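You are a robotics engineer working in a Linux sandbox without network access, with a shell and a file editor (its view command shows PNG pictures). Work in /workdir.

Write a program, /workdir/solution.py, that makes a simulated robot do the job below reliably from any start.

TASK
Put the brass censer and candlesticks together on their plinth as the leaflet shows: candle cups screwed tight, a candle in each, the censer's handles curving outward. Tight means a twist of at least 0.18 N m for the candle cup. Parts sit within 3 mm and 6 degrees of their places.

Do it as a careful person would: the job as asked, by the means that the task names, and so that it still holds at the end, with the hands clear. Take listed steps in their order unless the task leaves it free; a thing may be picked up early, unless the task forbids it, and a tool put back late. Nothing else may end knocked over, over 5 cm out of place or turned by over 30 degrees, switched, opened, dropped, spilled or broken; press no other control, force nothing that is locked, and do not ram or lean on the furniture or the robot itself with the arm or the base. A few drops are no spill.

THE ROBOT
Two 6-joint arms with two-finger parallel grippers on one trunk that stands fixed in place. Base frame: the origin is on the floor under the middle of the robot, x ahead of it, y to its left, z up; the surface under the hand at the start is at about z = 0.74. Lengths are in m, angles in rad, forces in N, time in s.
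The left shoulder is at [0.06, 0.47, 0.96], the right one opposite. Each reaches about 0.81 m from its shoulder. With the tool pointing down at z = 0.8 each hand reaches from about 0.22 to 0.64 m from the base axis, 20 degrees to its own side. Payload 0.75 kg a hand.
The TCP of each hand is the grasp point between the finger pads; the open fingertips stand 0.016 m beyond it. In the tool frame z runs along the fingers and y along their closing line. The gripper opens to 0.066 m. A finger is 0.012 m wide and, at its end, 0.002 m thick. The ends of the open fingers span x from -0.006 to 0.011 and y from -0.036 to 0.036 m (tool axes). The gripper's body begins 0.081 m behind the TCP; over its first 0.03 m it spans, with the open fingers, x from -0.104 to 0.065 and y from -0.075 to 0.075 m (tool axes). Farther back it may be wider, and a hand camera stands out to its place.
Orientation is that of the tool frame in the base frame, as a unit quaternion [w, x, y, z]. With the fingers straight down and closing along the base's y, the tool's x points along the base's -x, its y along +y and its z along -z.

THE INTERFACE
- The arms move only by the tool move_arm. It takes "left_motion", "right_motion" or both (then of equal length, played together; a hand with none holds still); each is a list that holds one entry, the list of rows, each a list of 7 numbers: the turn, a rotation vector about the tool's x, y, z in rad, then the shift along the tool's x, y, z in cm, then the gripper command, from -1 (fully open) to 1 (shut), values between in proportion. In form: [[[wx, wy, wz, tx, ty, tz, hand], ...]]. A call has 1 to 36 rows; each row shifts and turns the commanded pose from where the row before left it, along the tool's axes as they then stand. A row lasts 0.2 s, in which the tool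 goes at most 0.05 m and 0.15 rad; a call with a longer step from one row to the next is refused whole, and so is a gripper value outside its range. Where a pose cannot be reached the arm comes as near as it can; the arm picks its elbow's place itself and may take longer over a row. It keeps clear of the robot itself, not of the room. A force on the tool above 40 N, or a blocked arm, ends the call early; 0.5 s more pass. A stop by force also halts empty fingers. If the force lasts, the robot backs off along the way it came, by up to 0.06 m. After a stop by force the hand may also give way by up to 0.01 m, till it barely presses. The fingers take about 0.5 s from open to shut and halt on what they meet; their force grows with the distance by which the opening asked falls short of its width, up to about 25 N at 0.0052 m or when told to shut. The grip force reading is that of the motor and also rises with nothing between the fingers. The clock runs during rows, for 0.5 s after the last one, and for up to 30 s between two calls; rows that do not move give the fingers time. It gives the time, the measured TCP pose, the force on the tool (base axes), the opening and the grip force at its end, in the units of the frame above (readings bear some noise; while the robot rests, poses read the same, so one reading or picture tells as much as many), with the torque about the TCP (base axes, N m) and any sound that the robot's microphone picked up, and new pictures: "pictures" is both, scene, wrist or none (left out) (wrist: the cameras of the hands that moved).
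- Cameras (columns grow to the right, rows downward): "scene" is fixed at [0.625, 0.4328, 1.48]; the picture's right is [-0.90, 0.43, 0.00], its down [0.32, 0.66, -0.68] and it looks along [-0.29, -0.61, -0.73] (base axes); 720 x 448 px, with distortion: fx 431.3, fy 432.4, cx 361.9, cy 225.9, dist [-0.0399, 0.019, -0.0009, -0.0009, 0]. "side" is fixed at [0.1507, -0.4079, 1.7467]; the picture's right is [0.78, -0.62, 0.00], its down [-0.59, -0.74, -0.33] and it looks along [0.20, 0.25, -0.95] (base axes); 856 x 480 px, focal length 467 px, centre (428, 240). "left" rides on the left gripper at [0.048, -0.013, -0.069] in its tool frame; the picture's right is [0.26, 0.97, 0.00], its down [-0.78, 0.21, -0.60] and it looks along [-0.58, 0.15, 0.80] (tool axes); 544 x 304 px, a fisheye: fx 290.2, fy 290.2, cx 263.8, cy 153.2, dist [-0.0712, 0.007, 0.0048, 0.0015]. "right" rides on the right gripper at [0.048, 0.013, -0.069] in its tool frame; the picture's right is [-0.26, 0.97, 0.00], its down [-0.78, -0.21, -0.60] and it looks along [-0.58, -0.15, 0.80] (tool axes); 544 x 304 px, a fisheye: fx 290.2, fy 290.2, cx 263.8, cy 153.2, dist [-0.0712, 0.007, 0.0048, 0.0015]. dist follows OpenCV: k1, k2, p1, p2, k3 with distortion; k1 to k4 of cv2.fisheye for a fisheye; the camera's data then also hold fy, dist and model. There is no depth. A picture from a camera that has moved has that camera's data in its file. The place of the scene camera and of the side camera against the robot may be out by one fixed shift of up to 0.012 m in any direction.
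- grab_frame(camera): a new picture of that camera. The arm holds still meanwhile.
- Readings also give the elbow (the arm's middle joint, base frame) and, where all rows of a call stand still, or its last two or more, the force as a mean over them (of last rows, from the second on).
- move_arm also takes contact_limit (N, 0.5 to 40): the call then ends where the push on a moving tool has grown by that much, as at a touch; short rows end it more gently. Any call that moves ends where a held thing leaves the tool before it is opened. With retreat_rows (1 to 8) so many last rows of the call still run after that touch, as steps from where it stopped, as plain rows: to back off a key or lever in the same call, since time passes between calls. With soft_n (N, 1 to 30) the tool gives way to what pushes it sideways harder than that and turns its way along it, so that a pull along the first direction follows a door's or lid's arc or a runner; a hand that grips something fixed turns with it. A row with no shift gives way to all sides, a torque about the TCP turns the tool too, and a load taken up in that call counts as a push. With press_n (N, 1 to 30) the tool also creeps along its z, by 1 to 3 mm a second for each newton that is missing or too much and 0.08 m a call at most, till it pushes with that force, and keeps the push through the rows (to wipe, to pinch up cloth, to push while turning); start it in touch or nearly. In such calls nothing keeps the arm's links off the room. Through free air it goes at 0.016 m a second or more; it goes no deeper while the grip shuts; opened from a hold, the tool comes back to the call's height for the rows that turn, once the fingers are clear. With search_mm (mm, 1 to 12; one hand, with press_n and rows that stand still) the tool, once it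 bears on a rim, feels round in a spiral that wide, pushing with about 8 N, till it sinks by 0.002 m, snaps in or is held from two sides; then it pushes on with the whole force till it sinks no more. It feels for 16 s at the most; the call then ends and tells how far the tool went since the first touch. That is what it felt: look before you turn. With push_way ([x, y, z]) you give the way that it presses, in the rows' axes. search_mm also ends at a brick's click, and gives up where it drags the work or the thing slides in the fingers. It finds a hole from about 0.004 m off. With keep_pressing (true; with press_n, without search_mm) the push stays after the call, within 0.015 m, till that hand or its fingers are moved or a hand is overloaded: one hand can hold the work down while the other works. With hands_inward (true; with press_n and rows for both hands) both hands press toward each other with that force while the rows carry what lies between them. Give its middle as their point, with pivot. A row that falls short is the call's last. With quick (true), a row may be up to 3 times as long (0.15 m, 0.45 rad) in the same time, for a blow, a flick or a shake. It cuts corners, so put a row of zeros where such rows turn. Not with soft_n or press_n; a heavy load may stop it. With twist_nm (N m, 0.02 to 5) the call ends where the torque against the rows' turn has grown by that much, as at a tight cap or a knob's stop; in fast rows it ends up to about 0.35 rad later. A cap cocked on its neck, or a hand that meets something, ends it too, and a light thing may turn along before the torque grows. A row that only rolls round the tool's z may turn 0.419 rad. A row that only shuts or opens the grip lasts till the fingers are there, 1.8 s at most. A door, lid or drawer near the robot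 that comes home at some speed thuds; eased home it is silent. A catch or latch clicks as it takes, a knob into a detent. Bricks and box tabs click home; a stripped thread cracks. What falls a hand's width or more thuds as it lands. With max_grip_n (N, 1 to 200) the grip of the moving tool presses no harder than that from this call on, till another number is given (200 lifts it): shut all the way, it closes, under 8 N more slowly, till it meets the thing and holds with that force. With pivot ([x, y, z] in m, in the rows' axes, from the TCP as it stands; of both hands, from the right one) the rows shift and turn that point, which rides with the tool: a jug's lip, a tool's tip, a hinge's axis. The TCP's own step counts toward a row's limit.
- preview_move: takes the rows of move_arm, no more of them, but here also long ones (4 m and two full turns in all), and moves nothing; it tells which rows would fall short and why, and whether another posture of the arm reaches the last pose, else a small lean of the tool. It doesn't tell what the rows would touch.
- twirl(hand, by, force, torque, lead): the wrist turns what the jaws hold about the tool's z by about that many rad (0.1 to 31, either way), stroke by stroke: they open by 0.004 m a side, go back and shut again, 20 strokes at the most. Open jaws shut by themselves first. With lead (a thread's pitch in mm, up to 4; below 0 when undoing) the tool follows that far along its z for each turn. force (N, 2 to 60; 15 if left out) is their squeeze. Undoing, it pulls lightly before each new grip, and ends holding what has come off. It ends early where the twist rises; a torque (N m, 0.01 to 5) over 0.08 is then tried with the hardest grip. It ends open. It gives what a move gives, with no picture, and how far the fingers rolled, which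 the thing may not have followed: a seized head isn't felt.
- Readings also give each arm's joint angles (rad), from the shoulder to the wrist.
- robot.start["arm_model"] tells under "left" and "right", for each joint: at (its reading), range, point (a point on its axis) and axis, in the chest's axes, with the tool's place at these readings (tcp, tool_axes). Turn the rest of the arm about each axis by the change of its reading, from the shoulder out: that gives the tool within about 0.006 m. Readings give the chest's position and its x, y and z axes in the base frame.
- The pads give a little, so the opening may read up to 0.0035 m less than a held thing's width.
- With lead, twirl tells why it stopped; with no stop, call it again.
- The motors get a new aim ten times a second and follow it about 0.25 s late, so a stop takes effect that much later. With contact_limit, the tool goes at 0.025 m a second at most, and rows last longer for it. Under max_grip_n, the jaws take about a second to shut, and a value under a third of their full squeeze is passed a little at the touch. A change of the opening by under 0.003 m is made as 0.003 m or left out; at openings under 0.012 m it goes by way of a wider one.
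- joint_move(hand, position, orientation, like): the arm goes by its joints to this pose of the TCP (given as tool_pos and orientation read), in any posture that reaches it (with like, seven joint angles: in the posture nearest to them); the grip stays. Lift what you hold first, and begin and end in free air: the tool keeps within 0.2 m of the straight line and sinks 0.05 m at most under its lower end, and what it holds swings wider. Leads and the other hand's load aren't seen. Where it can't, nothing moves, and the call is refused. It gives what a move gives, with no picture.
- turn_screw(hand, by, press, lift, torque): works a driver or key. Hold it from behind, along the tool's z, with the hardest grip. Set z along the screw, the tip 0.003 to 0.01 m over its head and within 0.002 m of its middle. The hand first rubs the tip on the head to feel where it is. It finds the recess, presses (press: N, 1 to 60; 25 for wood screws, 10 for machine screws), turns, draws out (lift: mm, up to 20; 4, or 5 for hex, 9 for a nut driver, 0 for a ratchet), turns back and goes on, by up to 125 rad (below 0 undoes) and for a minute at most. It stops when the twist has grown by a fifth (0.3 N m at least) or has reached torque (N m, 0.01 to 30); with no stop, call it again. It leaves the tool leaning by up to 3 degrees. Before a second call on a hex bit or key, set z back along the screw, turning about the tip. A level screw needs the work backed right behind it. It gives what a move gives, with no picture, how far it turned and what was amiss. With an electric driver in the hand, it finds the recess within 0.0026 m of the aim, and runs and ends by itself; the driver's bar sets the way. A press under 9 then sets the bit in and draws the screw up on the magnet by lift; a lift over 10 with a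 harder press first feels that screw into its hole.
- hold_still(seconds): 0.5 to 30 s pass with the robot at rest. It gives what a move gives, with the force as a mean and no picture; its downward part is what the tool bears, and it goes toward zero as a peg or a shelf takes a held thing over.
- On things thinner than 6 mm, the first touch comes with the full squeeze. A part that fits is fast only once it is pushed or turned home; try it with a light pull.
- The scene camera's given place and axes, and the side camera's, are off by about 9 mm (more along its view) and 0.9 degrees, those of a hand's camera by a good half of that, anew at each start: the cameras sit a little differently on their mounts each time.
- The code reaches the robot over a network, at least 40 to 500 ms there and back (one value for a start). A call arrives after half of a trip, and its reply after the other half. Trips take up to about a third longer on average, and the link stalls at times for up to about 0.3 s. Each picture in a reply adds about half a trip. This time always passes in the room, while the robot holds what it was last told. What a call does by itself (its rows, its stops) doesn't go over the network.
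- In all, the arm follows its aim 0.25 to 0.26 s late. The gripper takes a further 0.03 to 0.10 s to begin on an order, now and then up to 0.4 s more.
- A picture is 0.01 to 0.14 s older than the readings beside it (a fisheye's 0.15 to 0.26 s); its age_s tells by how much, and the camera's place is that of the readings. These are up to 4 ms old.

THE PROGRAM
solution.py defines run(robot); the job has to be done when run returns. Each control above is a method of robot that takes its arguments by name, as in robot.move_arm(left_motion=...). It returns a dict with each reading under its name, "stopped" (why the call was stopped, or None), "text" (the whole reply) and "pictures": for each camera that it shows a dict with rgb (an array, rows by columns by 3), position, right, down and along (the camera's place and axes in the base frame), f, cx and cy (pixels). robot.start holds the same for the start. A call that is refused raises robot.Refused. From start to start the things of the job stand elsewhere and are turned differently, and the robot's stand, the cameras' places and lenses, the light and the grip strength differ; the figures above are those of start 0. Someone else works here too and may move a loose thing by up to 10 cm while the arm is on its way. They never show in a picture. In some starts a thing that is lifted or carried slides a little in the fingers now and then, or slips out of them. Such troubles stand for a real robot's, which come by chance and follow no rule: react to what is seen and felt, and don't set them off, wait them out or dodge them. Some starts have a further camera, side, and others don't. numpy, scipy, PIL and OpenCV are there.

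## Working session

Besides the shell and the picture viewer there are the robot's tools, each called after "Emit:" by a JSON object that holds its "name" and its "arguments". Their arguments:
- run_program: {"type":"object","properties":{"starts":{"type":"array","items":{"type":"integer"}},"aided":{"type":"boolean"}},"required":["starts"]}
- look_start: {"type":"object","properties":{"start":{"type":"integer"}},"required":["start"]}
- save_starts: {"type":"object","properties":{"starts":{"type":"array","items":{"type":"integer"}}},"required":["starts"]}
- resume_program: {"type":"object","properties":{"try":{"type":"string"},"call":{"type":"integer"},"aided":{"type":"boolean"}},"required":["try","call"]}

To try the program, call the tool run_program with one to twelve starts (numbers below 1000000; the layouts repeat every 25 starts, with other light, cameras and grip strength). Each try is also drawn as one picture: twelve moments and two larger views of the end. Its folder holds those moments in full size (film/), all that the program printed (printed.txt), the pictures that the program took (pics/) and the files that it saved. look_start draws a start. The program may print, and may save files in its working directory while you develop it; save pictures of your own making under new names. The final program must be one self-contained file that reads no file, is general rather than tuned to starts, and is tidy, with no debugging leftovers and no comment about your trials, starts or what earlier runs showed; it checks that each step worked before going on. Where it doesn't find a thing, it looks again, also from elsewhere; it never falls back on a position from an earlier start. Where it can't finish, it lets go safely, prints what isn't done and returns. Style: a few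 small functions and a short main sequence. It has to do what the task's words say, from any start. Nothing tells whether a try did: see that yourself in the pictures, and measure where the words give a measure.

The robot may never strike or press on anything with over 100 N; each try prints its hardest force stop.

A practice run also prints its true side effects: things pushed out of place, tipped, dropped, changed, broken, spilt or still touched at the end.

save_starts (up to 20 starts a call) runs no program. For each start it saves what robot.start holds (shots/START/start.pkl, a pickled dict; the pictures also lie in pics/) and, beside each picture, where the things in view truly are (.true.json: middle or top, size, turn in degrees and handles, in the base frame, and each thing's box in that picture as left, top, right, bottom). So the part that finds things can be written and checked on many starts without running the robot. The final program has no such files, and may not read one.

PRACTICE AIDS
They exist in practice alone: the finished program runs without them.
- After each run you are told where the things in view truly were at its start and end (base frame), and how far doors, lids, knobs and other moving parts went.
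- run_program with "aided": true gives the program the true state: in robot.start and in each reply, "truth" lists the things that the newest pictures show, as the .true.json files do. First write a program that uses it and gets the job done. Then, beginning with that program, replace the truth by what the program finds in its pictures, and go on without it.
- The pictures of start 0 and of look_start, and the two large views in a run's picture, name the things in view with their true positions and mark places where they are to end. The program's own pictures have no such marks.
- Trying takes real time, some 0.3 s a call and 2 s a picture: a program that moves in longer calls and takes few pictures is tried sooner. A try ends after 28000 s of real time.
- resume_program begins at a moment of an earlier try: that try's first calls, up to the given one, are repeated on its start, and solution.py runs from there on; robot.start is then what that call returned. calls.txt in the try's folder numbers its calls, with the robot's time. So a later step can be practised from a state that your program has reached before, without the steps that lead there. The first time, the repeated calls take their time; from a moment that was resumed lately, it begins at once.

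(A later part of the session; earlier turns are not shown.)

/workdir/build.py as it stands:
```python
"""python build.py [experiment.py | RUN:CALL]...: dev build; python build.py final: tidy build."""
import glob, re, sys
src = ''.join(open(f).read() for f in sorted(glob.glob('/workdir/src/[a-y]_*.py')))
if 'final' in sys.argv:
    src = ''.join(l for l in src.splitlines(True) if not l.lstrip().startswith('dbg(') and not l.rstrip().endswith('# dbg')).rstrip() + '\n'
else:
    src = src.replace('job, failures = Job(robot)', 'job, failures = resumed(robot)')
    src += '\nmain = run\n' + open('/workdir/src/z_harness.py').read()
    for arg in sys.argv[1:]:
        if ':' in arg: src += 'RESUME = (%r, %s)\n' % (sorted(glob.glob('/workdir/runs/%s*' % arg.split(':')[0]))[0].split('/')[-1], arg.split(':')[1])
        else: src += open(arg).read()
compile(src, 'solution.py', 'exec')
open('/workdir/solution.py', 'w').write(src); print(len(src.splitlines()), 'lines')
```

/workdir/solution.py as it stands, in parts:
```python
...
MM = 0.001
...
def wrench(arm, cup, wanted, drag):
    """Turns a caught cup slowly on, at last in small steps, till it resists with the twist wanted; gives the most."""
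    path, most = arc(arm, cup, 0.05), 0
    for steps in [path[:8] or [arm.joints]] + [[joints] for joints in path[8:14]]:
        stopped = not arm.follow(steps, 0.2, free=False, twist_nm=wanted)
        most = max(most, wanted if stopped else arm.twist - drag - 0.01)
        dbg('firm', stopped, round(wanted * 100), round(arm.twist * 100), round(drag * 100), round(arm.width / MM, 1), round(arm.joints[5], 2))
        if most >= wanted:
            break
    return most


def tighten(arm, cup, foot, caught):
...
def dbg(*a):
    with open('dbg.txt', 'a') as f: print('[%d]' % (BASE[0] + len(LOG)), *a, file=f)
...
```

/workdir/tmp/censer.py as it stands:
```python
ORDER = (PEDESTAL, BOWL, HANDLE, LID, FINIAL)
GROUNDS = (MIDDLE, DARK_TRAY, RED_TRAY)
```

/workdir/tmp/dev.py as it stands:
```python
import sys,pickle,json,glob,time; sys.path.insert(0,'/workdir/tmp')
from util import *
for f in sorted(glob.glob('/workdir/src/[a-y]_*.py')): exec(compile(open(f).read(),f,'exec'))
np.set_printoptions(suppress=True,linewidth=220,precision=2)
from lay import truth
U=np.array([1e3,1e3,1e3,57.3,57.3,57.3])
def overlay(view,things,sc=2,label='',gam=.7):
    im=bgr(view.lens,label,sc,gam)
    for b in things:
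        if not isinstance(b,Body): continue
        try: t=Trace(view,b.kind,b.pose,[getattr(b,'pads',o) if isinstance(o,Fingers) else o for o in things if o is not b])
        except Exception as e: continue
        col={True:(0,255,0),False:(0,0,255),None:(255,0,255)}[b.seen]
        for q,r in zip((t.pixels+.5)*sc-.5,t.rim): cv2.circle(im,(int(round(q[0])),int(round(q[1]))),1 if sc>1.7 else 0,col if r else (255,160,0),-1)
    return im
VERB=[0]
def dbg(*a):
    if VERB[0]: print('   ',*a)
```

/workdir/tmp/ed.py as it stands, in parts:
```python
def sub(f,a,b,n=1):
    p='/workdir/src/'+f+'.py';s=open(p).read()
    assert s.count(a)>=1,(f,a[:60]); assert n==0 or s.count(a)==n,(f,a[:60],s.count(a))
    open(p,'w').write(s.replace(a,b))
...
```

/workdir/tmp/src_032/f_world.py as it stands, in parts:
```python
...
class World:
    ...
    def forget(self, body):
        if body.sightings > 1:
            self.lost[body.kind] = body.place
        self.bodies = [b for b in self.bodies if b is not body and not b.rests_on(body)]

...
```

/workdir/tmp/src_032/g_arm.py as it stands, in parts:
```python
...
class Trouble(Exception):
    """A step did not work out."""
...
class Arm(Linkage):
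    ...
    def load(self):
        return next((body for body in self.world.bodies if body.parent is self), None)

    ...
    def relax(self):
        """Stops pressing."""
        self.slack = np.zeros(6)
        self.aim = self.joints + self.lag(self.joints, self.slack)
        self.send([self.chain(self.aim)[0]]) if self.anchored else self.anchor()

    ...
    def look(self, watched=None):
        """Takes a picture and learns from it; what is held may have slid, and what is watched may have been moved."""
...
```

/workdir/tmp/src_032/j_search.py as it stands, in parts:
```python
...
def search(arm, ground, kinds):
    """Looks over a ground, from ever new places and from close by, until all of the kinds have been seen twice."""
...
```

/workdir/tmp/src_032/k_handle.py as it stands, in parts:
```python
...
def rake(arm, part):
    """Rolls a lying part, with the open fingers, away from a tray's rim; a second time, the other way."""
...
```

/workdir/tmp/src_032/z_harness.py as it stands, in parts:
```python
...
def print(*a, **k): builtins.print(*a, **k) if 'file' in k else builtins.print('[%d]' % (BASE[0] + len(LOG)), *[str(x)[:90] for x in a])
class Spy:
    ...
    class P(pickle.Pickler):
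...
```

View /workdir/runs/032_start185/film.png

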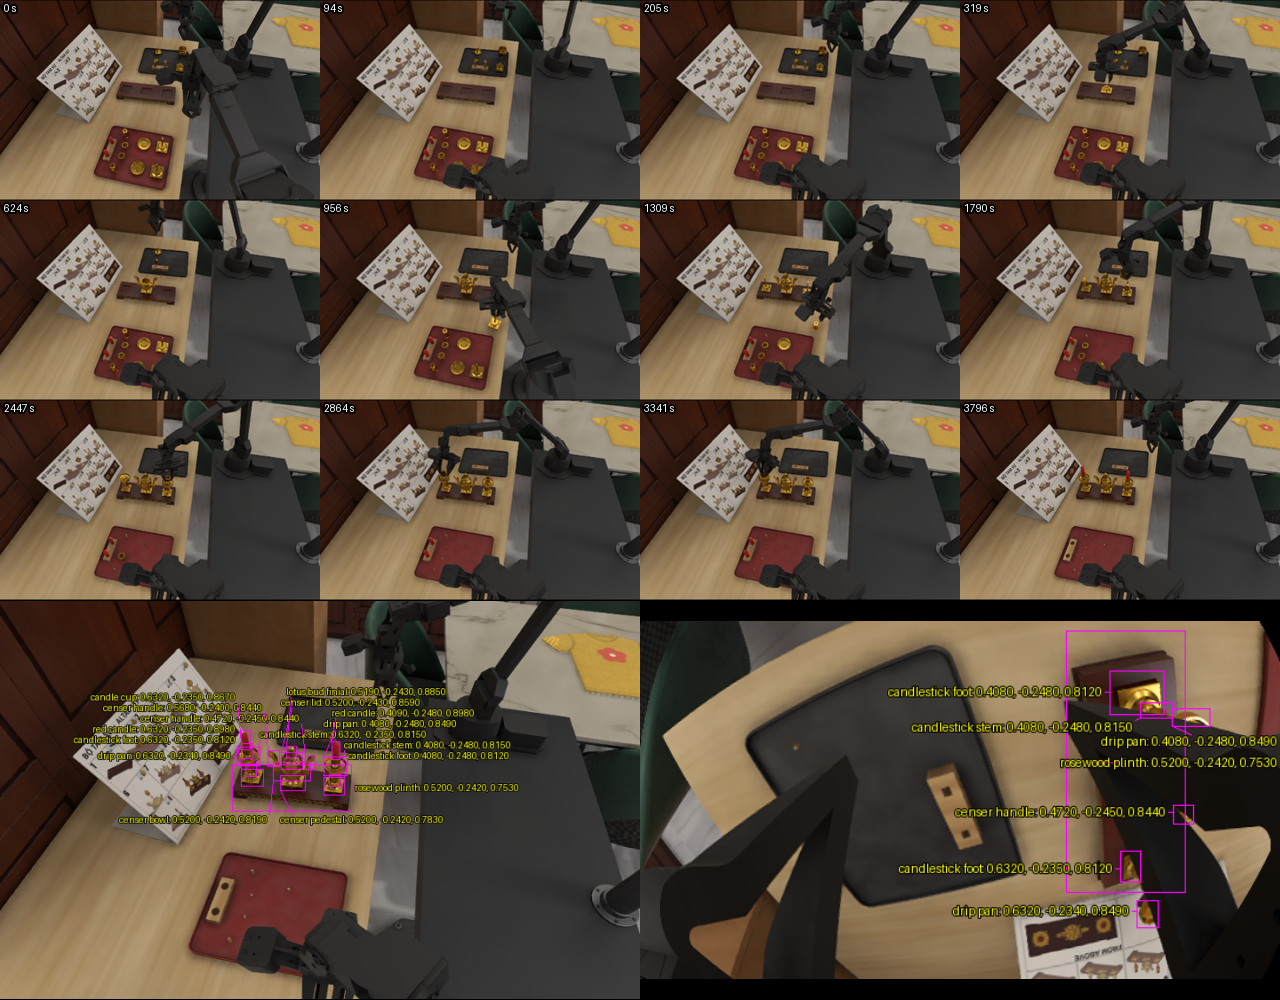

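```bash
cd /workdir; cat tmp/tw.py; cat > tmp/q.py <<'E'
import pickle,sys,numpy as np
from scipy.spatial.transform import Rotation as R
st,LOG=pickle.load(open('/workdir/runs/032_start192/log.pkl','rb'))
for n in (1184,1339,1340,1341):
    name,kw,r=LOG[n-1]
    print(n,name,{k:(np.array(v).shape if 'motion' in k else v) for k,v in kw.items()})
    print(r['text'][:1500]); print(list(r))
E
python tmp/q.py
```

```text
from dev import *
import re
for run in sorted(glob.glob(f'/workdir/runs/{sys.argv[1]}*')):
    start,LOG=pickle.load(open(run+'/log.pkl','rb'));out=[]
    for i,(n,kw,r) in enumerate(LOG):
        if 'twist_nm' in kw and (r['stopped'] or kw['twist_nm']>.15):
            p=LOG[i-1][2];rows=np.array(kw['right_motion'][0]);row=re.search(r'row (\d+)',r['stopped'] or '');row=int(row[1]) if row else len(rows)
            w,*x=r['right_orientation'];R=Rotation.from_quat([*x,w]).as_matrix()
            tw=lambda r:-R[:,2]@r['right_moment']
            out.append('%d %s t%.2f r%d/%d cmd%.2f got%.2f M%.2f>%.2f w%.1f>%.1f pit%.0f'%(i+1,'-' if not r['stopped'] else 'T' if 'torque' in r['stopped'] else 'LEFT',kw['twist_nm'],row,len(rows),rows[:row,2].sum(),r['right_joint angles'][6]-p['right_joint angles'][6],tw(p),tw(r),p['right_gripper_width']*1e3,r['right_gripper_width']*1e3,np.degrees(np.arccos(-R[2,2]))))
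    if out: print(run[-3:],'F%.0f'%max(r.get('right_finger_force',0) for n,k,r in LOG));print('  '+'\n  '.join(out))
1184 move_arm {'right_motion': (1, 26, 7), 'twist_nm': 0.22}
clock: 2103.5
left_tool_pos: [0.3245, 0.2644, 0.9697]
left_orientation: [-0.03, 0.003, 1.0, -0.005]
left_contact_force: [-0.5, -0.5, 0.1]
left_moment: [0.03, -0.03, -0.03]
left_gripper_width: 0.066
left_finger_force: 0.0
left_joint angles: [0.635, -0.007, 0.0, 1.887, 0.045, 1.304, 0.614]
left_elbow: [0.106, 0.436, 1.26]
right_tool_pos: [0.4899, -0.1208, 0.8855]
right_orientation: [-0.037, 0.984, 0.171, 0.016]
right_contact_force: [-11.8, -9.5, -1.0]
right_moment: [0.32, -0.29, -0.11]
right_gripper_width: 0.0245
right_finger_force: 22.9
right_joint angles: [0.665, 0.742, 0.0, 1.018, 0.051, 1.318, -2.833]
right_elbow: [0.2539, -0.3181, 1.1409]
right joints allow a turn about the tool's z of: [5.76, -0.175]
chest position: [0.0, 0.0, 0.9599]
chest axes: [[1.0, 0.0, 0.0], [0.0, 1.0, 0.0], [0.0, 0.0, 1.0]]
stopped in row 13 (right hand): the torque grew by the amount asked; the commanded pose is now the measured one
['stopped', 'text', 'clock', 'left_tool_pos', 'left_orientation', 'left_contact_force', 'left_moment', 'left_gripper_width', 'left_finger_force', 'left_joint angles', 'left_elbow', 'right_tool_pos', 'right_orientation', 'right_contact_force', 'right_moment', 'right_gripper_width', 'right_finger_force', 'right_joint angles', 'right_elbow', "right joints allow a turn about the tool's z of", 'chest position', 'chest axes', 'stopped in row 13 (right hand)']
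1339 move_arm {'right_motion': (1, 4, 7)}
clock: 2536.3
left_tool_pos: [0.3237, 0.2633, 0.97]
left_orientation: [-0.032, 0.006, 0.999, -0.01]
left_contact_force: [0.7, -0.3, -0.2]
left_moment: [0.01, -0.03, 0.0]
left_gripper_width: 0.066
left_finger_force: 0.1
left_joint angles: [0.634, -0.007, 0.0, 1.887, 0.056, 1.304, 0.604]
left_elbow: [0.1059, 0.436, 1.2598]
right_tool_pos: [0.3531, -0.2957, 0.8812]
right_orientation: [-0.026, 0.991, 0.134, -0.012]
right_contact_force: [-5.2, -4.4, 5.6]
right_moment: [0.19, -0.05, -0.04]
right_gripper_width: 0.0257
right_finger_force: 23.0
right_joint angles: [0.503, 0.119, 0.0, 2.056, 0.07, 0.972, -2.948]
right_elbow: [0.1431, -0.424, 1.251]
right joints allow a turn about the tool's z of: [5.934, 0.0]
chest position: [0.0, 0.0, 0.9599]
chest axes: [[1.0, 0.0, 0.0], [0.0, 1.0, 0.0], [0.0, 0.0, 1.0]]
['stopped', 'text', 'clock', 'left_tool_pos', 'left_orientation', 'left_contact_force', 'left_moment', 'left_gripper_width', 'left_finger_force', 'left_joint angles', 'left_elbow', 'right_tool_pos', 'right_orientation', 'right_contact_force', 'right_moment', 'right_gripper_width', 'right_finger_force', 'right_joint angles', 'right_elbow', "right joints allow a turn about the tool's z of", 'chest position', 'chest axes']
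1340 move_arm {'right_motion': (1, 26, 7), 'twist_nm': 0.22}
clock: 2546.3
left_tool_pos: [0.3237, 0.2633, 0.97]
left_orientation: [-0.032, 0.006, 0.999, -0.01]
left_contact_force: [0.4, 0.6, 0.2]
left_moment: [-0.02, 0.01, -0.02]
left_gripper_width: 0.066
left_finger_force: 0.1
left_joint angles: [0.634, -0.007, 0.0, 1.887, 0.056, 1.304, 0.604]
left_elbow: [0.1059, 0.436, 1.2598]
right_tool_pos: [0.3541, -0.296, 0.8796]
right_orientation: [-0.022, 0.998, -0.057, -0.017]
right_contact_force: [0.2, -1.3, 7.1]
right_moment: [0.02, 0.19, 0.27]
right_gripper_width: 0.0248
right_finger_force: 23.2
right_joint angles: [0.503, 0.124, 0.0, 2.054, 0.066, 0.969, -2.564]
right_elbow: [0.1441, -0.424, 1.25]
right joints allow a turn about the tool's z of: [5.585, -0.524]
chest position: [-0.0001, 0.0, 0.9599]
chest axes: [[1.0, 0.0, 0.0001], [0.0, 1.0, 0.0], [-0.0001, 0.0, 1.0]]
['stopped', 'text', 'clock', 'left_tool_pos', 'left_orientation', 'left_contact_force', 'left_moment', 'left_gripper_width', 'left_finger_force', 'left_joint angles', 'left_elbow', 'right_tool_pos', 'right_orientation', 'right_contact_force', 'right_moment', 'right_gripper_width', 'right_finger_force', 'right_joint angles', 'right_elbow', "right joints allow a turn about the tool's z of", 'chest position', 'chest axes']
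1341 move_arm {'right_motion': (1, 4, 7)}
clock: 2547.9
left_tool_pos: [0.3237, 0.2633, 0.97]
left_orientation: [-0.032, 0.006, 0.999, -0.01]
left_contact_force: [-0.2, -0.3, 0.3]
left_mean force: [-0.05, 0.03, -0.16]
left_moment: [-0.02, 0.02, -0.01]
left_gripper_width: 0.066
left_finger_force: 0.1
left_joint angles: [0.634, -0.007, 0.0, 1.887, 0.056, 1.304, 0.604]
left_elbow: [0.1059, 0.436, 1.2598]
right_tool_pos: [0.3535, -0.2959, 0.8791]
right_orientation: [-0.021, 0.997, -0.066, -0.018]
right_contact_force: [-1.7, -1.4, 3.7]
right_mean force: [-1.02, -1.44, 4.23]
right_moment: [-0.07, 0.11, 0.05]
right_gripper_width: 0.0418
right_finger_force: 0.1
right_joint angles: [0.503, 0.126, 0.0, 2.054, 0.066, 0.969, -2.546]
right_elbow: [0.1452, -0.423, 1.2501]
right joints allow a turn about the tool's z of: [5.585, -0.524]
chest position: [0.0, 0.0, 0.9599]
chest axes: [[1.0, 0.0, 0.0], [0.0, 1.0, 0.0], [0.0, 0.0, 1.0]]
['stopped', 'text', 'clock', 'left_tool_pos', 'left_orientation', 'left_contact_force', 'left_mean force', 'left_moment', 'left_gripper_width', 'left_finger_force', 'left_joint angles', 'left_elbow', 'right_tool_pos', 'right_orientation', 'right_contact_force', 'right_mean force', 'right_moment', 'right_gripper_width', 'right_finger_force', 'right_joint angles', 'right_elbow', "right joints allow a turn about the tool's z of", 'chest position', 'chest axes']
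```

```bash
cd /workdir; cat > tmp/q.py <<'E'
import pickle,sys,glob,numpy as np,re
from scipy.spatial.transform import Rotation as R
def rot(r):
    w,*x=r['right_orientation'];return R.from_quat([*x,w])
rowsall=[]
for run in sorted(glob.glob('/workdir/runs/%s*'%sys.argv[1])):
    st,LOG=pickle.load(open(run+'/log.pkl','rb'))
    cmd=rot(st);print(run[-3:])
    for i,(n,kw,r) in enumerate(LOG):
        if n=='joint_move' and kw['hand']=='right':
            w,*x=kw['orientation'];cmd=R.from_quat([*x,w])
        elif 'right_motion' in kw:
            rows=np.array(kw['right_motion'][0])
            m=re.search(r'row (\d+)',r['stopped'] or '');k=int(m[1]) if m else len(rows)
            for row in rows[:k]: cmd=cmd*R.from_rotvec(row[:3])
            lag=(rot(r).inv()*cmd).as_rotvec()
            tw=-rot(r).as_matrix()[:,2]@r['right_moment']
            if 'twist_nm' in kw:
                p=LOG[i-1][2]
                if kw['twist_nm']>.15 or r['stopped']: print('  ',i+1,kw['twist_nm'],'STOP' if r['stopped'] else '    ','row %d/%d'%(k,len(rows)),'cmd %.3f got %.3f'%(rows[:k,2].sum(),(rot(p).inv()*rot(r)).as_rotvec()[2]),'lag %5.1f tw %5.2f w %.1f'%(lag[2]*1e3,tw,r['right_gripper_width']*1e3))
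                if not r['stopped']: rowsall.append((lag[2],tw,np.degrees(np.arccos(-rot(r).as_matrix()[2,2])),kw['twist_nm']))
            if r['stopped']: cmd=rot(r)
a=np.array(rowsall)
import matplotlib; matplotlib.use('Agg'); import matplotlib.pyplot as P
P.figure(figsize=(8,5));P.scatter(a[:,0]*1e3,a[:,1],c=a[:,2]);P.colorbar();P.grid();P.savefig('/workdir/tmp/a.png')
E
python tmp/q.py 032 2>&1 | tail -80
```

```text
173
   1147 0.1 STOP row 15/31 cmd 0.872 got 0.819 lag  68.6 tw -0.16 w 24.6
   1157 0.22 STOP row 14/26 cmd 0.226 got 0.171 lag  58.9 tw  0.03 w 25.0
   1304 0.1 STOP row 22/31 cmd 1.135 got 1.111 lag  40.2 tw -0.09 w 24.6
   1316 0.22 STOP row 12/26 cmd 0.180 got 0.132 lag  46.5 tw -0.03 w 24.4
185
   1360 0.22      row 26/26 cmd 0.403 got 0.391 lag  10.8 tw  0.11 w 24.6
   1361 0.22      row 6/6 cmd 0.049 got 0.060 lag  -0.1 tw  0.01 w 24.6
   1362 0.22      row 5/5 cmd 0.050 got 0.036 lag  13.7 tw  0.08 w 24.6
   1363 0.22      row 6/6 cmd 0.053 got 0.060 lag   7.1 tw  0.10 w 24.6
   1364 0.22      row 5/5 cmd 0.048 got 0.050 lag   4.6 tw  0.05 w 24.6
   1365 0.22      row 5/5 cmd 0.050 got 0.050 lag   4.6 tw -0.04 w 24.6
   1366 0.22      row 6/6 cmd 0.053 got 0.046 lag  11.3 tw  0.11 w 24.6
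   1426 0.1 STOP row 33/36 cmd 1.385 got 1.319 lag  69.1 tw -0.12 w 24.7
   1435 0.22 STOP row 19/26 cmd 0.341 got 0.283 lag  58.4 tw -0.06 w 24.5
   1675 0.1 STOP row 36/36 cmd 1.481 got 1.503 lag   1.2 tw  0.01 w 0.0
   1695 0.22      row 26/26 cmd 0.371 got 0.354 lag  22.0 tw  0.24 w 24.7
   1696 0.22      row 7/7 cmd 0.046 got 0.042 lag  27.1 tw  0.28 w 24.8
   1697 0.22      row 7/7 cmd 0.047 got 0.043 lag  31.0 tw  0.30 w 24.9
   1698 0.22      row 7/7 cmd 0.047 got 0.052 lag  26.1 tw  0.30 w 25.0
   1699 0.22      row 6/6 cmd 0.047 got 0.047 lag  26.0 tw  0.26 w 25.0
   1700 0.22      row 7/7 cmd 0.047 got 0.055 lag  18.3 tw  0.14 w 24.7
   1701 0.22      row 6/6 cmd 0.051 got 0.045 lag  25.0 tw  0.16 w 24.5
   1715 0.21      row 27/27 cmd 0.365 got 0.353 lag  12.6 tw  0.27 w 25.1
   1716 0.21      row 7/7 cmd 0.047 got 0.043 lag  17.4 tw  0.38 w 25.2
189
   1043 0.1 STOP row 6/36 cmd 0.050 got 0.028 lag  19.4 tw -0.05 w 25.3
   1052 0.22      row 26/26 cmd 0.384 got 0.385 lag  -2.0 tw  0.03 w 25.3
   1053 0.22      row 6/6 cmd 0.052 got 0.051 lag  -0.7 tw -0.00 w 25.3
   1054 0.22      row 5/5 cmd 0.045 got 0.044 lag   1.8 tw  0.04 w 25.3
   1055 0.22      row 6/6 cmd 0.049 got 0.050 lag   1.9 tw  0.07 w 25.3
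   1056 0.22      row 6/6 cmd 0.048 got 0.046 lag   4.9 tw  0.08 w 25.3
   1057 0.22      row 6/6 cmd 0.049 got 0.054 lag   0.4 tw  0.01 w 25.3
   1058 0.22      row 6/6 cmd 0.054 got 0.045 lag   9.4 tw  0.09 w 25.3
   1141 0.1 STOP row 36/36 cmd 1.627 got 1.602 lag  33.7 tw -0.06 w 25.3
   1153 0.22      row 26/26 cmd 0.391 got 0.388 lag   4.7 tw  0.05 w 24.5
   1154 0.22      row 6/6 cmd 0.050 got 0.050 lag   5.5 tw  0.07 w 24.5
   1155 0.22      row 6/6 cmd 0.050 got 0.052 lag   4.1 tw  0.06 w 24.5
   1156 0.22      row 7/7 cmd 0.049 got 0.051 lag   2.5 tw  0.04 w 24.5
   1157 0.22      row 7/7 cmd 0.050 got 0.046 lag   5.8 tw  0.12 w 24.5
   1158 0.22      row 6/6 cmd 0.050 got 0.050 lag   6.1 tw  0.07 w 24.5
   1159 0.22      row 6/6 cmd 0.049 got 0.050 lag   5.6 tw  0.07 w 24.5
   1232 0.1 STOP row 19/36 cmd 0.752 got 0.733 lag  26.7 tw -0.02 w 0.0
   1255 0.22 STOP row 8/26 cmd 0.077 got 0.046 lag  34.9 tw -0.04 w 24.9
   1403 0.1 STOP row 8/31 cmd 0.501 got 0.464 lag  51.9 tw -0.08 w 24.5
   1413 0.22      row 26/26 cmd 0.399 got 0.387 lag   9.9 tw  0.15 w 24.9
   1414 0.22      row 6/6 cmd 0.050 got 0.044 lag  16.1 tw  0.19 w 24.7
   1415 0.22      row 6/6 cmd 0.054 got 0.048 lag  22.0 tw  0.26 w 24.5
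   1416 0.22      row 6/6 cmd 0.050 got 0.042 lag  30.4 tw  0.40 w 24.5
192
   1169 0.1 STOP row 10/31 cmd 0.615 got 0.575 lag  51.1 tw -0.06 w 24.5
   1184 0.22 STOP row 13/26 cmd 0.203 got 0.135 lag  69.7 tw -0.09 w 24.5
   1330 0.1 STOP row 15/31 cmd 0.872 got 0.806 lag  81.1 tw -0.14 w 24.5
   1340 0.22      row 26/26 cmd 0.401 got 0.383 lag  19.8 tw  0.26 w 24.8
Traceback (most recent call last):
  File "/workdir/tmp/q.py", line 24, in <module>
    import matplotlib; matplotlib.use('Agg'); import matplotlib.pyplot as P
    ^^^^^^^^^^^^^^^^^
ModuleNotFoundError: No module named 'matplotlib'
```

```bash
cd /workdir; cat tmp/drop.py tmp/ed.py; cat src/c_parts.py; grep -nE "TROUBLE|DROP|state saved" runs/031_start167/dbg.txt | head -30; ls runs/031_start167/state*
```

```text
# practice only: lets parts fall on purpose
_pick, DROPPED = pick, []
def dice(robot): return np.random.default_rng(int(abs(robot.start['left_tool_pos'][0] * 1e4) + abs(robot.start['right_tool_pos'][1] * 1e4)))
def pick(arm, part, grasp):
    _pick(arm, part, grasp)
    rng = dice(arm.robot)
    picks = {rng.choice([PEDESTAL, BOWL, HANDLE, HANDLE, LID, FINIAL, FOOT, FOOT, PAN, PAN]), rng.choice([STEM, CUP, CANDLE])}
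    when = rng.integers(0, 4, 20)[ORDER.index(part.kind)] % (4 if part.kind in (FOOT, PAN, STEM, CUP, CANDLE) else 2 if part.kind is HANDLE else 1)
    DROPPED.append(part.kind)
    if part.kind in picks and DROPPED.count(part.kind) == when + 1:
        rng = np.random.default_rng(len(LOG))
        arm.glide(nudged(arm.pose, np.r_[rng.normal(size=2) * .002, rng.uniform(0.02, .09), rng.normal(size=2) * .04, 0]), .5)
        dbg('PRACTICE DROP', part.kind.name)
        arm.set_opening(opening_for(part.kind))
_fit_one = Job.fit_one
def fit_one(self, kind, bearer, seat):
    if kind is PAN and 'flip' not in DROPPED and dice(self.left.robot).integers(0, 1000, 50)[-1] % 5 < 2:
        DROPPED.append('flip'); dbg('PRACTICE FLIP')
        part = min(self.world.of_kind(PAN), key=lambda p: p.place[1])
        part.local = part.local @ frame(UP * 0.012, (0, np.pi, 0))
        self.tip_over(self.left, part)
    _fit_one(self, kind, bearer, seat)
Job.fit_one = fit_one
def sub(f,a,b,n=1):
    p='/workdir/src/'+f+'.py';s=open(p).read()
    assert s.count(a)>=1,(f,a[:60]); assert n==0 or s.count(a)==n,(f,a[:60],s.count(a))
    open(p,'w').write(s.replace(a,b))
def cut(f,a,z,b):
    p='/workdir/src/'+f+'.py';s=open(p).read();i=s.index(a);j=s.index(z,i+1) if z else len(s)
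    open(p,'w').write(s[:i]+b+s[j:])
# ---------------------------------------------------------------- the parts (mm, z up from the underside)

def spun(*profile, bore=0):
    """A turned solid from its (radius, height) profile, going up the outside."""
    return Solid([(bore, profile[0][1]), *profile, (bore, profile[-1][1])])


@dataclass(eq=False)
class Kind:
    name: str
    shape: Shape
    period: float = 0       # the least turn that leaves it the same; 0 for a round thing
    matter: str = 'brass'
    grip: tuple = (0, 0)    # the x and z at which the fingers take it
    width: float = 0        # its width there
    flats: tuple = ()       # unless it is round, the ways to take it: bearing (degrees), x, z and a drawback
    bearer: object = None   # the kind on which it goes
    seat: tuple = (0, 0)    # its x and z there
    entry: float = 0        # how far above its seat it first meets its bearer
    thread: float = 0       # how far it is screwed down from its seat

    @property
    def pinch(self):
        return np.array([self.grip[0], 0, self.grip[1]]) * MM

    @property
    def leeway(self):
        """How far above its seat it may seem to be without being caught on anything."""
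        return np.clip(self.entry / 4, 3, 5.5) * MM


PLINTH = Kind('plinth', Shape(
    block(155.4, 52, (4.8, 26)), block((-156.3, -119.2), 55.9, (0, 10)), block((119.2, 156.3), 55.9, (0, 10)),
    block(29.8, 22.6, (20, 26), hollow=True),
    block((-137.8, -86.9), 25.6, (20, 26), hollow=True), block((86.9, 137.8), 25.6, (20, 26), hollow=True),
    pitch=4, polished=False), np.pi, 'rosewood')
PEDESTAL = Kind('pedestal', Shape(
    block(28.9, 21.9, (0, 13.2)), spun((18.5, 13.2), (19.7, 17.1), (12.7, 22), (12.9, 27.2), (17.5, 33.7)),
    block(7.7, 4.6, (33.7, 46.3)), pitch=2), np.pi,
    grip=(0, 43), width=15, flats=((90, 0, 43, 0), (270, 0, 43, 0)), bearer=PLINTH, seat=(0, 20), entry=6)
BOWL = Kind('bowl', Shape(
    spun((16.4, 0), (17.9, 3.3), (29.6, 15.6), (30, 23.2), (30, 32.6), (24.8, 41.8), (27.2, 50), (21.5, 50),
         (19.3, 18.3)),
    block((-47, -25), 8.9, (18.1, 35.6)), block((25, 47), 8.9, (18.1, 35.6)),
    block((-43.6, -34.9), 5.2, (20.5, 35.6), hollow=True), block((34.9, 43.6), 5.2, (20.5, 35.6), hollow=True),
    pitch=2), np.pi, grip=(0, 49), width=54, bearer=PEDESTAL, seat=(0, 34), entry=12)
HANDLE = Kind('handle', Shape(block(4.2, 4.8, (0, 13.7)), Solid(
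    [(-4, 13.7), (4, 13.7), (4, 27.7), (8.6, 39.3), (18.2, 47.2), (20.1, 54.3), (15.4, 57.7), (3.6, 49.9),
     (-3.1, 33.7)], (-5.7, 5.7))), 2 * np.pi,
    grip=(3.5, 40), width=11.5, flats=((0, 3.5, 40, 0), (180, 3.5, 40, 3), (90, 0, 25, 4), (270, 0, 25, 4)),
    bearer=BOWL, seat=(39.2, 20.5), entry=15)
LID = Kind('lid', Shape(
    spun((18.4, 0), (18.1, 6), (26.1, 6), (26.4, 15.3), (21.9, 22.4), (9.3, 28.2), (9.3, 30.6), (2.4, 30.6),
         (2.4, 42.2)), pitch=2), grip=(0, 39.5), width=4.6, bearer=BOWL, seat=(0, 44), entry=6)
FINIAL = Kind('finial', Shape(
    spun((8.7, 0), (8.5, 2.3), (7.4, 6.7), (8.5, 8.3), (11.2, 14.4), (7.5, 23.1), (0.3, 32.2))),
    grip=(0, 15), width=21, bearer=LID, seat=(0, 31), entry=11)
FOOT = Kind('candlestick foot', Shape(
    block(24.8, 24.8, (0, 14.2)), spun((21.3, 14.2), (21.7, 17.6), (16.6, 20.8), (17.1, 25.9), (3, 25.9), (3, 103.9)),
    pitch=2), np.pi / 2, grip=(0, 85), width=6, bearer=PLINTH, seat=(112.3, 20), entry=6)
STEM = Kind('stem', Shape(
    spun((8, 0), (11.4, 2.4), (8.7, 5.3), (13.8, 14.3), (13.8, 19.4), (13.2, 24.7), (5.6, 43.3), (8.4, 47.3),
         (10.9, 51.1), (8, 53), (9.5, 55.9), bore=3.7)),
    grip=(0, 19), width=27.8, bearer=FOOT, seat=(0, 27), entry=77)
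PAN = Kind('drip pan', Shape(
    spun((10, 0), (28.7, 2.4), (29.1, 12), (27, 12), (25, 6.5), (13.3, 6.4), (11.1, 9.9), bore=3.7),
    pitch=2.5), grip=(0, 11), width=57, bearer=FOOT, seat=(0, 83), entry=21)
CUP = Kind('candle cup', Shape(
    spun((8, 0), (10.5, 2), (8.2, 4.6), (12.1, 10.2), (13.1, 25.1), (14.3, 28.6), (9.2, 28.6), (8.3, 14.9))),
    grip=(0, 18), width=25.5, bearer=FOOT, seat=(0, 98), entry=6.5, thread=4.6)
CANDLE = Kind('candle', Shape(spun((8, 0), (7.9, 53.4), (3, 60)), pitch=2, polished=False), matter='wax',
              grip=(0, 42), width=16, bearer=CUP, seat=(0, 14.9), entry=14)
HANDLE_RACK = Kind('handle rack', Shape(block(14, 50.2, (0, 17.6)), pitch=3, polished=False), np.pi, 'wood')
CANDLE_RACK = Kind('candle rack', Shape(block(15.1, 50.1, (0, 14.2)), pitch=3, polished=False), np.pi, 'wood')

TABLE, TRAY = 0.740, 0.744
CENSER_PARTS = (PEDESTAL, BOWL, LID, FINIAL, HANDLE_RACK)
CANDLESTICK_PARTS = (FOOT, STEM, PAN, CUP, CANDLE_RACK)
ORDER = (PEDESTAL, BOWL, HANDLE, LID, FINIAL, FOOT, STEM, PAN, CUP, CANDLE)
PAIRS = (HANDLE, FOOT, STEM, PAN, CUP, CANDLE)
BROAD = (PEDESTAL, BOWL, LID, FOOT)
PEGGED = (FINIAL, STEM, PAN, CUP)
RACKED = {HANDLE_RACK: HANDLE, CANDLE_RACK: CANDLE}
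RACK_HOLES = [frame(np.array([0, y, 2.5]) * MM) for y in (-30, 30)]


76:[108] state saved pedestal
111:[153] state saved bowl
146:[196] state saved handle
180:[238] state saved handle
219:[284] state saved lid
251:[324] state saved finial
267:[340] DROP finial [ 304.51 -552.92  913.96]
268:[340] TROUBLE the finial has left the fingers
269:[341] state saved finial
295:[380] TROUBLE the finial is not between the fingers
296:[380] state saved finial
322:[418] TROUBLE the finial is not between the fingers
323:[418] state saved finial
352:[459] DROP finial [ 365.22 -628.76  772.14]
353:[459] TROUBLE the finial has left the fingers
354:[460] state saved finial
391:[507] TROUBLE the finial is not between the fingers
392:[508] state saved finial
434:[568] state saved candlestick foot
470:[612] state saved candlestick foot
530:[697] state saved stem
596:[788] state saved stem
612:[809] DROP stem [413.37  53.91 805.54]
613:[809] TROUBLE the stem has left the fingers
614:[810] state saved stem
640:[849] TROUBLE the stem is not between the fingers
641:[849] state saved stem
739:[988] state saved drip pan
849:[1119] state saved drip pan
920:[1213] TROUBLE the drip pan does not sit in its place
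runs/031_start167/state_0108.pkl
runs/031_start167/state_0153.pkl
runs/031_start167/state_0196.pkl
runs/031_start167/state_0238.pkl
runs/031_start167/state_0284.pkl
runs/031_start167/state_0324.pkl
runs/031_start167/state_0341.pkl
runs/031_start167/state_0380.pkl
runs/031_start167/state_0418.pkl
runs/031_start167/state_0460.pkl
runs/031_start167/state_0508.pkl
runs/031_start167/state_0568.pkl
runs/031_start167/state_0612.pkl
runs/031_start167/state_0697.pkl
runs/031_start167/state_0788.pkl
runs/031_start167/state_0810.pkl
runs/031_start167/state_0849.pkl
runs/031_start167/state_0988.pkl
runs/031_start167/state_1119.pkl
runs/031_start167/state_1213.pkl
runs/031_start167/state_1258.pkl
runs/031_start167/state_1421.pkl
runs/031_start167/state_1581.pkl
runs/031_start167/state_1674.pkl
```

```bash
cd /workdir/tmp; cat > p.py <<'E'
from ed import *
sub('l_screw','''        most = max(most, wanted if stopped else arm.twist - drag - 0.01)
        dbg('firm', stopped, round(wanted * 100), round(arm.twist * 100), round(drag * 100), round(arm.width / MM, 1), round(arm.joints[5], 2))
        if most >= wanted:
            break
    return most
''','''        dbg('firm', stopped, round(wanted * 100), round(arm.twist * 100), round(drag * 100), round(arm.width / MM, 1), round(arm.joints[5], 2))
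        if stopped or most >= wanted:
            return wanted
        most = max(most, arm.twist - drag - 0.01)
    return most
''')
sub('l_screw','''    """Turns a caught cup slowly on, at last in small steps, till it resists with the twist wanted; gives the most."""
''','''    """Turns a caught cup slowly on, to a small step past where it resists with the twist wanted; gives the most met."""
''')
E
python p.py; cd ..; python build.py tmp/censer.py 031_start167:341; grep -n "RESUME" solution.py; sed -n 267,300p runs/031_start167/dbg.txt | cut -c1-150
```

```text
2167 lines
2160:RESUME = None
2162:    if RESUME is None: return Job(robot)
2163:    BASE[0] = RESUME[1]
2164:    return load_state(open('/workdir/runs/%s/state_%04d.pkl' % RESUME, 'rb').read(), robot)
2167:RESUME = ('031_start167', 341)
[340] DROP finial [ 304.51 -552.92  913.96]
[340] TROUBLE the finial has left the fingers
[341] state saved finial
[341] travel height 0.970 took 0.970 clear 30
[347] look r [ 1.2  0.6 -0.3 -0.2  0.3  0. ] 
[347] travel height 0.970 took 0.970 clear 30
[351] look r [0. 0. 0. 0. 0. 0.] 
[351] travel height 0.837 took 0.837 clear 57
[355] look r [-0.2 -0.  -0.1  0.   0.   0.1] 
[355] travel height 0.837 took 0.837 clear 53
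[359] look r [0. 0. 0. 0. 0. 0.] 
[359] travel height 0.837 took 0.837 clear 53
[363] look r [-1.1  0.   0.8 -0.2 -0.3  0.2] 
[363] examined finial [ 334.54 -609.27] merit 63 [ 342.14 -604.2   755.68] lean 101
[363] plan finial cost 2.3 18 80 lid
[363] travel height 0.838 took 0.838 clear 56
[367] look r [-0.   0.7  0.5 -0.1 -0.1 -0.3] fini+67/92
[369] look r [-0.  -0.3 -0.3  0.  -0.1  0. ] fini+62/87
[371] look r [ 0.5 -0.2 -0.6  0.  -0.   0. ] fini+62/80
[373] look r [-1.7  1.2 -0.2  0.  -0.   0. ] fini+58/81
[373] pick off [ 2.08 -0.32  9.58]
[375] look r [0. 0. 0. 0. 0. 0.] fini!13/3
[375] pick off [ 5.47 -3.31  9.08]
[377] look r [0. 0. 0. 0. 0. 0.] fini!18/2
[377] pick off [ 6.12 -3.61  8.8 ]
[379] look r [0. 0. 0. 0. 0. 0.] fini!18/3
[379] pick off [ 6.15 -3.73  8.23]
[380] closed 30.8 0.1
[380] TROUBLE the finial is not between the fingers
[380] state saved finial
[380] travel height 0.970 took 0.970 clear 68
[385] look r [-0.   0.4 -0.4 -0.2  0.1 -0.1] 
[385] travel height 0.970 took 0.970 clear 69
[389] look r [0. 0. 0. 0. 0. 0.] 
```

Emit:
{"name": "resume_program", "arguments": {"try": "031_start167", "call": 341}}

```text
start 167: the program ran to its end; ended at 837 s after 106 calls; force stops 0; side effects: none; picture: runs/033_start167/film.png
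truly, at the start (base frame, m): rosewood plinth middle [0.424, -0.211, 0.753], turned 52.0 degrees; candlestick foot middle [0.325, 0.165, 0.796], turned -90.0 degrees; candlestick stem middle [0.5, 0.19, 0.772], turned -90.0 degrees; drip pan middle [0.408, 0.165, 0.75], turned -90.0 degrees; red candle middle [0.548, 0.14, 0.777], turned -90.0 degrees; candlestick foot middle [0.325, 0.055, 0.796], turned -90.0 degrees; candlestick stem middle [0.5, 0.03, 0.772], turned -90.0 degrees; drip pan middle [0.408, 0.055, 0.75], turned -90.0 degrees; red candle middle [0.548, 0.08, 0.777], turned -90.0 degrees; censer pedestal middle [0.334, -0.464, 0.767], turned -90.0 degrees; censer bowl middle [0.396, -0.586, 0.769], turned 53.0 degrees; censer handle middle [0.423, -0.456, 0.776], turned -90.0 degrees; censer handle middle [0.483, -0.456, 0.776], turned -90.0 degrees; censer lid middle [0.507, -0.523, 0.765], turned -148.0 degrees; lotus bud finial middle [0.301, -0.56, 0.76], turned -152.0 degrees; candle cup middle [0.485, 0.135, 0.758], turned -90.0 degrees
truly, at the end (base frame, m): rosewood plinth middle [0.423, -0.212, 0.753], turned 52.0 degrees; candlestick foot middle [0.325, 0.165, 0.796], turned -90.0 degrees; candlestick stem middle [0.5, 0.19, 0.772], turned -90.0 degrees; drip pan middle [0.408, 0.165, 0.75], turned -90.0 degrees; red candle middle [0.548, 0.14, 0.777], turned -90.0 degrees; candlestick foot middle [0.325, 0.055, 0.796], turned -90.0 degrees; candlestick stem middle [0.5, 0.03, 0.772], turned -90.0 degrees; drip pan middle [0.408, 0.055, 0.75], turned -90.0 degrees; red candle middle [0.548, 0.08, 0.777], turned -90.0 degrees; censer pedestal middle [0.423, -0.212, 0.783], turned -128.0 degrees; censer bowl middle [0.422, -0.212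, 0.819], turned 52.0 degrees; censer handle middle [0.452, -0.174, 0.844], turned 52.0 degrees; censer handle middle [0.393, -0.249, 0.844], turned -128.0 degrees; censer lid middle [0.422, -0.212, 0.859], turned -125.0 degrees; lotus bud finial middle [0.422, -0.212, 0.885], turned -143.0 degrees; candle cup middle [0.485, 0.135, 0.758], turned -90.0 degrees
[447] real 175 s, cpu 8 s, calls 106
```

```bash
cd /workdir; cut -c1-150 runs/033_start167/dbg.txt; ls runs/033_start167
```

```text
[341] state saved finial
[341] travel height 0.970 took 0.970 clear 30
[347] look r [ 1.2  0.6 -0.2 -0.1  0.3 -0. ] 
[347] travel height 0.970 took 0.970 clear 30
[351] look r [0. 0. 0. 0. 0. 0.] 
[351] travel height 0.838 took 0.838 clear 58
[355] look r [-0.3  0.2 -0.1 -0.  -0.   0.1] 
[355] travel height 0.837 took 0.837 clear 53
[359] look r [0. 0. 0. 0. 0. 0.] 
[359] travel height 0.838 took 0.838 clear 54
[363] look r [-0.9  0.5  0.8 -0.3 -0.2  0.2] 
[363] examined finial [ 334.99 -609.27] merit 61 [ 342.17 -603.88  756.99] lean 102
[363] plan finial cost 2.5 20 80 lid
[363] travel height 0.839 took 0.839 clear 56
[367] look r [-0.5  0.5  0.6 -0.1 -0.2 -0.4] fini+66/94
[369] look r [ 0.4 -0.2 -0.2  0.  -0.1  0. ] fini+63/87
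[371] look r [ 0.3 -0.2 -0.1  0.  -0.1  0.1] fini+62/84
[373] look r [-1.   1.2 -0.  -0.  -0.   0. ] fini+61/71
[373] pick off [2.04 1.36 5.26]
[375] look r [-0.7  1.2  0.   0.   0.   0.1] fini+62/76
[375]   line [-1.34 -2.59]
[376]   line [-1.29 -1.07]
[377]   line [-1.03 -0.87]
[378]   line [-0.83 -0.83]
[378] pick off [ 2.29 -0.18  4.14]
[380] look r [-0.9  2.3  0.1  0.1  0.   0.1] fini+61/70
[380]   line [-1.28 -2.43]
[381]   line [-1.33 -1.8 ]
[382]   line [-1.43 -1.51]
[383]   line [-2.19 -0.58]
[384]   line [-2.13 -0.13]
[385]   line [-1.36 -0.28]
[385] pick off [2.16 0.2  3.02]
[387] look r [-0.7  2.5  0.3  0.1 -0.  -0. ] fini+58/81
[387]   line [-1.32 -2.73]
[388]   line [-1.08 -1.54]
[389]   line [-0.82 -1.4 ]
[390]   line [-0.58 -1.34]
[391]   line [-0.65 -1.2 ]
[391] pick off [1.36 0.66 2.6 ]
[393] closed 18.9 32.9
[394] look r [0. 0. 0. 0. 0. 0.] fini!50/68
[396] stays finial [-6.5  -2.79  3.18 -2.85  4.72  1.17] 16 70 71
[396] look r [0. 0. 0. 0. 0. 0.] fini+70/83
[396] in hand True [ 4.59  0.66 -3.18 -0.35  4.32 -1.8 ] 18.9
[396] travel height 0.929 took 0.929 clear 36
[401] look r [-1.7  0.9 -0.  -0.3 -0.1  0.3] lid+81/95 bowl+79/100 fini+67/59
[403] look r [ 1.1  0.4  0.4 -0.1  0.2 -0. ] lid+77/64 fini+69/60
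[405] look r [-0.4  0.3  0.3 -0.1  0.   0.1] fini+68/55
[407] look r [ 0.1  0.2  0.3 -0.1 -0.1 -0.1] fini+68/56
[407]   line [0.06 0.73]
[408]   line [0.22 0.83]
[409]   line [0.27 0.69]
[410]   line [0.28 0.53]
[411]   down 0 0 [ 0.04 -0.23 10.94  0.22  0.49 -0.17]
[412]   down 0 0 [-0.02 -0.12  9.36  0.12  0.69 -0.19]
[413]   down 0 0 [-0.43 -0.59  7.59  0.09  0.98  0.04]
[414]   down 0 0 [-0.33 -1.16  2.7  -0.24  0.   -0.21]
[415]   down 1 0 [-0.35 -0.6   2.44  0.29  0.17 -0.39]
[416]   down 2 0 [-0.41 -0.28  2.36  0.38  0.37 -0.58]
[418] look r [-0.2  0.5  0.5 -0.1  0.   0. ] fini+64/41
[418] lowered finial 0 [-0.8   0.01  2.82  0.43  0.14 -0.67]
[420] look r [ 0.5  0.  -0.1  0.  -0.   0.2] lid+69/49 bowl+72/100 pede+60/97 fini+65/60
[422] look r [-0.8  1.2 -0.5 -0.1 -0.1 -0.1] plin!49/41 lid+74/73 bowl+75/91 hand+78/61 hand+76/89 fini+69/66
[422] left finial True [ 1.48 -0.94  1.69] 0.9
[422] travel height 0.940 took 0.940 clear 32
[427] look r [ 1.2  0.5 -0.7  0.2  0.3 -0.1] lid+82/94 bowl+69/91 hand+69/94 hand+74/79 fini+73/91
[427] travel height 0.926 took 0.926 clear 41
[431] look r [ 0.  -0.1 -0.5  0.1  0.   0. ] lid+77/94 bowl+75/93 hand+82/95 fini+77/94
[431] travel height 0.926 took 0.926 clear 85
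[435] look r [-1.2  1.1 -0.3 -0.1 -0.1 -0.1] lid+78/94 bowl+77/96 pede+77/71 hand+78/79 fini+59/53
[435] travel height 0.927 took 0.927 clear 57
[439] look r [ 1.3  0.6 -0.3  0.   0.2 -0.2] lid+83/97 bowl+73/92 pede+68/85 hand+84/98 hand+83/94 fini+78/90
[439] travel height 0.979 took 0.979 clear 98
[444] look r [ 1.2  0.5 -0.7  0.1  0.1 -0. ] lid+82/100 bowl+73/93 hand+72/79 fini+73/87
[444] travel height 0.978 took 0.978 clear 105
calls.txt
dbg.txt
film
film.png
log.pkl
look_0347.pkl
look_0351.pkl
look_0355.pkl
look_0359.pkl
look_0363.pkl
look_0367.pkl
look_0369.pkl
look_0371.pkl
look_0373.pkl
look_0375.pkl
look_0380.pkl
look_0387.pkl
look_0394.pkl
look_0396.pkl
look_0401.pkl
look_0403.pkl
look_0405.pkl
look_0407.pkl
look_0418.pkl
look_0420.pkl
look_0422.pkl
look_0427.pkl
look_0431.pkl
look_0435.pkl
look_0439.pkl
look_0444.pkl
pics
printed.txt
solution.py
state_0341.pkl
```

```bash
cd /workdir; cat > tmp/rake.py <<'E'
_seize, RAKED = seize, []
def seize(arm, part, tip):
    if not RAKED:
        RAKED.append(1); arm.look(); arm.relax(); hand = arm.pose
        rake(arm, part); arm.look()
        arm.world.balks.append(hand); arm.world.forget(part)
        raise Trouble('practice rake')
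    _seize(arm, part, tip)
E
python build.py tmp/censer.py tmp/rake.py 031_start167:341; grep -n "state saved" runs/031_start168/dbg.txt | head -3
```

```text
2175 lines
82:[126] state saved pedestal
281:[350] state saved bowl
315:[392] state saved handle
```

Emit:
{"name": "resume_program", "arguments": {"try": "031_start167", "call": 341}}

```text
start 167: the program ran to its end; ended at 1003 s after 174 calls; force stops 0; side effects: none; picture: runs/034_start167/film.png
truly, at the start (base frame, m): rosewood plinth middle [0.424, -0.211, 0.753], turned 52.0 degrees; candlestick foot middle [0.325, 0.165, 0.796], turned -90.0 degrees; candlestick stem middle [0.5, 0.19, 0.772], turned -90.0 degrees; drip pan middle [0.408, 0.165, 0.75], turned -90.0 degrees; red candle middle [0.548, 0.14, 0.777], turned -90.0 degrees; candlestick foot middle [0.325, 0.055, 0.796], turned -90.0 degrees; candlestick stem middle [0.5, 0.03, 0.772], turned -90.0 degrees; drip pan middle [0.408, 0.055, 0.75], turned -90.0 degrees; red candle middle [0.548, 0.08, 0.777], turned -90.0 degrees; censer pedestal middle [0.334, -0.464, 0.767], turned -90.0 degrees; censer bowl middle [0.396, -0.586, 0.769], turned 53.0 degrees; censer handle middle [0.423, -0.456, 0.776], turned -90.0 degrees; censer handle middle [0.483, -0.456, 0.776], turned -90.0 degrees; censer lid middle [0.507, -0.523, 0.765], turned -148.0 degrees; lotus bud finial middle [0.301, -0.56, 0.76], turned -152.0 degrees; candle cup middle [0.485, 0.135, 0.758], turned -90.0 degrees
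truly, at the end (base frame, m): rosewood plinth middle [0.423, -0.212, 0.753], turned 52.0 degrees; candlestick foot middle [0.325, 0.165, 0.796], turned -90.0 degrees; candlestick stem middle [0.5, 0.19, 0.772], turned -90.0 degrees; drip pan middle [0.408, 0.165, 0.75], turned -90.0 degrees; red candle middle [0.548, 0.14, 0.777], turned -90.0 degrees; candlestick foot middle [0.325, 0.055, 0.796], turned -90.0 degrees; candlestick stem middle [0.5, 0.03, 0.772], turned -90.0 degrees; drip pan middle [0.408, 0.055, 0.75], turned -90.0 degrees; red candle middle [0.548, 0.08, 0.777], turned -90.0 degrees; censer pedestal middle [0.423, -0.212, 0.783], turned -128.0 degrees; censer bowl middle [0.423, -0.211, 0.819], turned 52.0 degrees; censer handle middle [0.452, -0.174, 0.844], turned 52.0 degrees; censer handle middle [0.393, -0.249, 0.844], turned -128.0 degrees; censer lid middle [0.423, -0.211, 0.859], turned -125.0 degrees; lotus bud finial middle [0.423, -0.211, 0.885], turned 22.0 degrees; candle cup middle [0.485, 0.135, 0.758], turned -90.0 degrees
[376] practice rake
[404] the finial is not where it was
[515] real 275 s, cpu 21 s, calls 174
```

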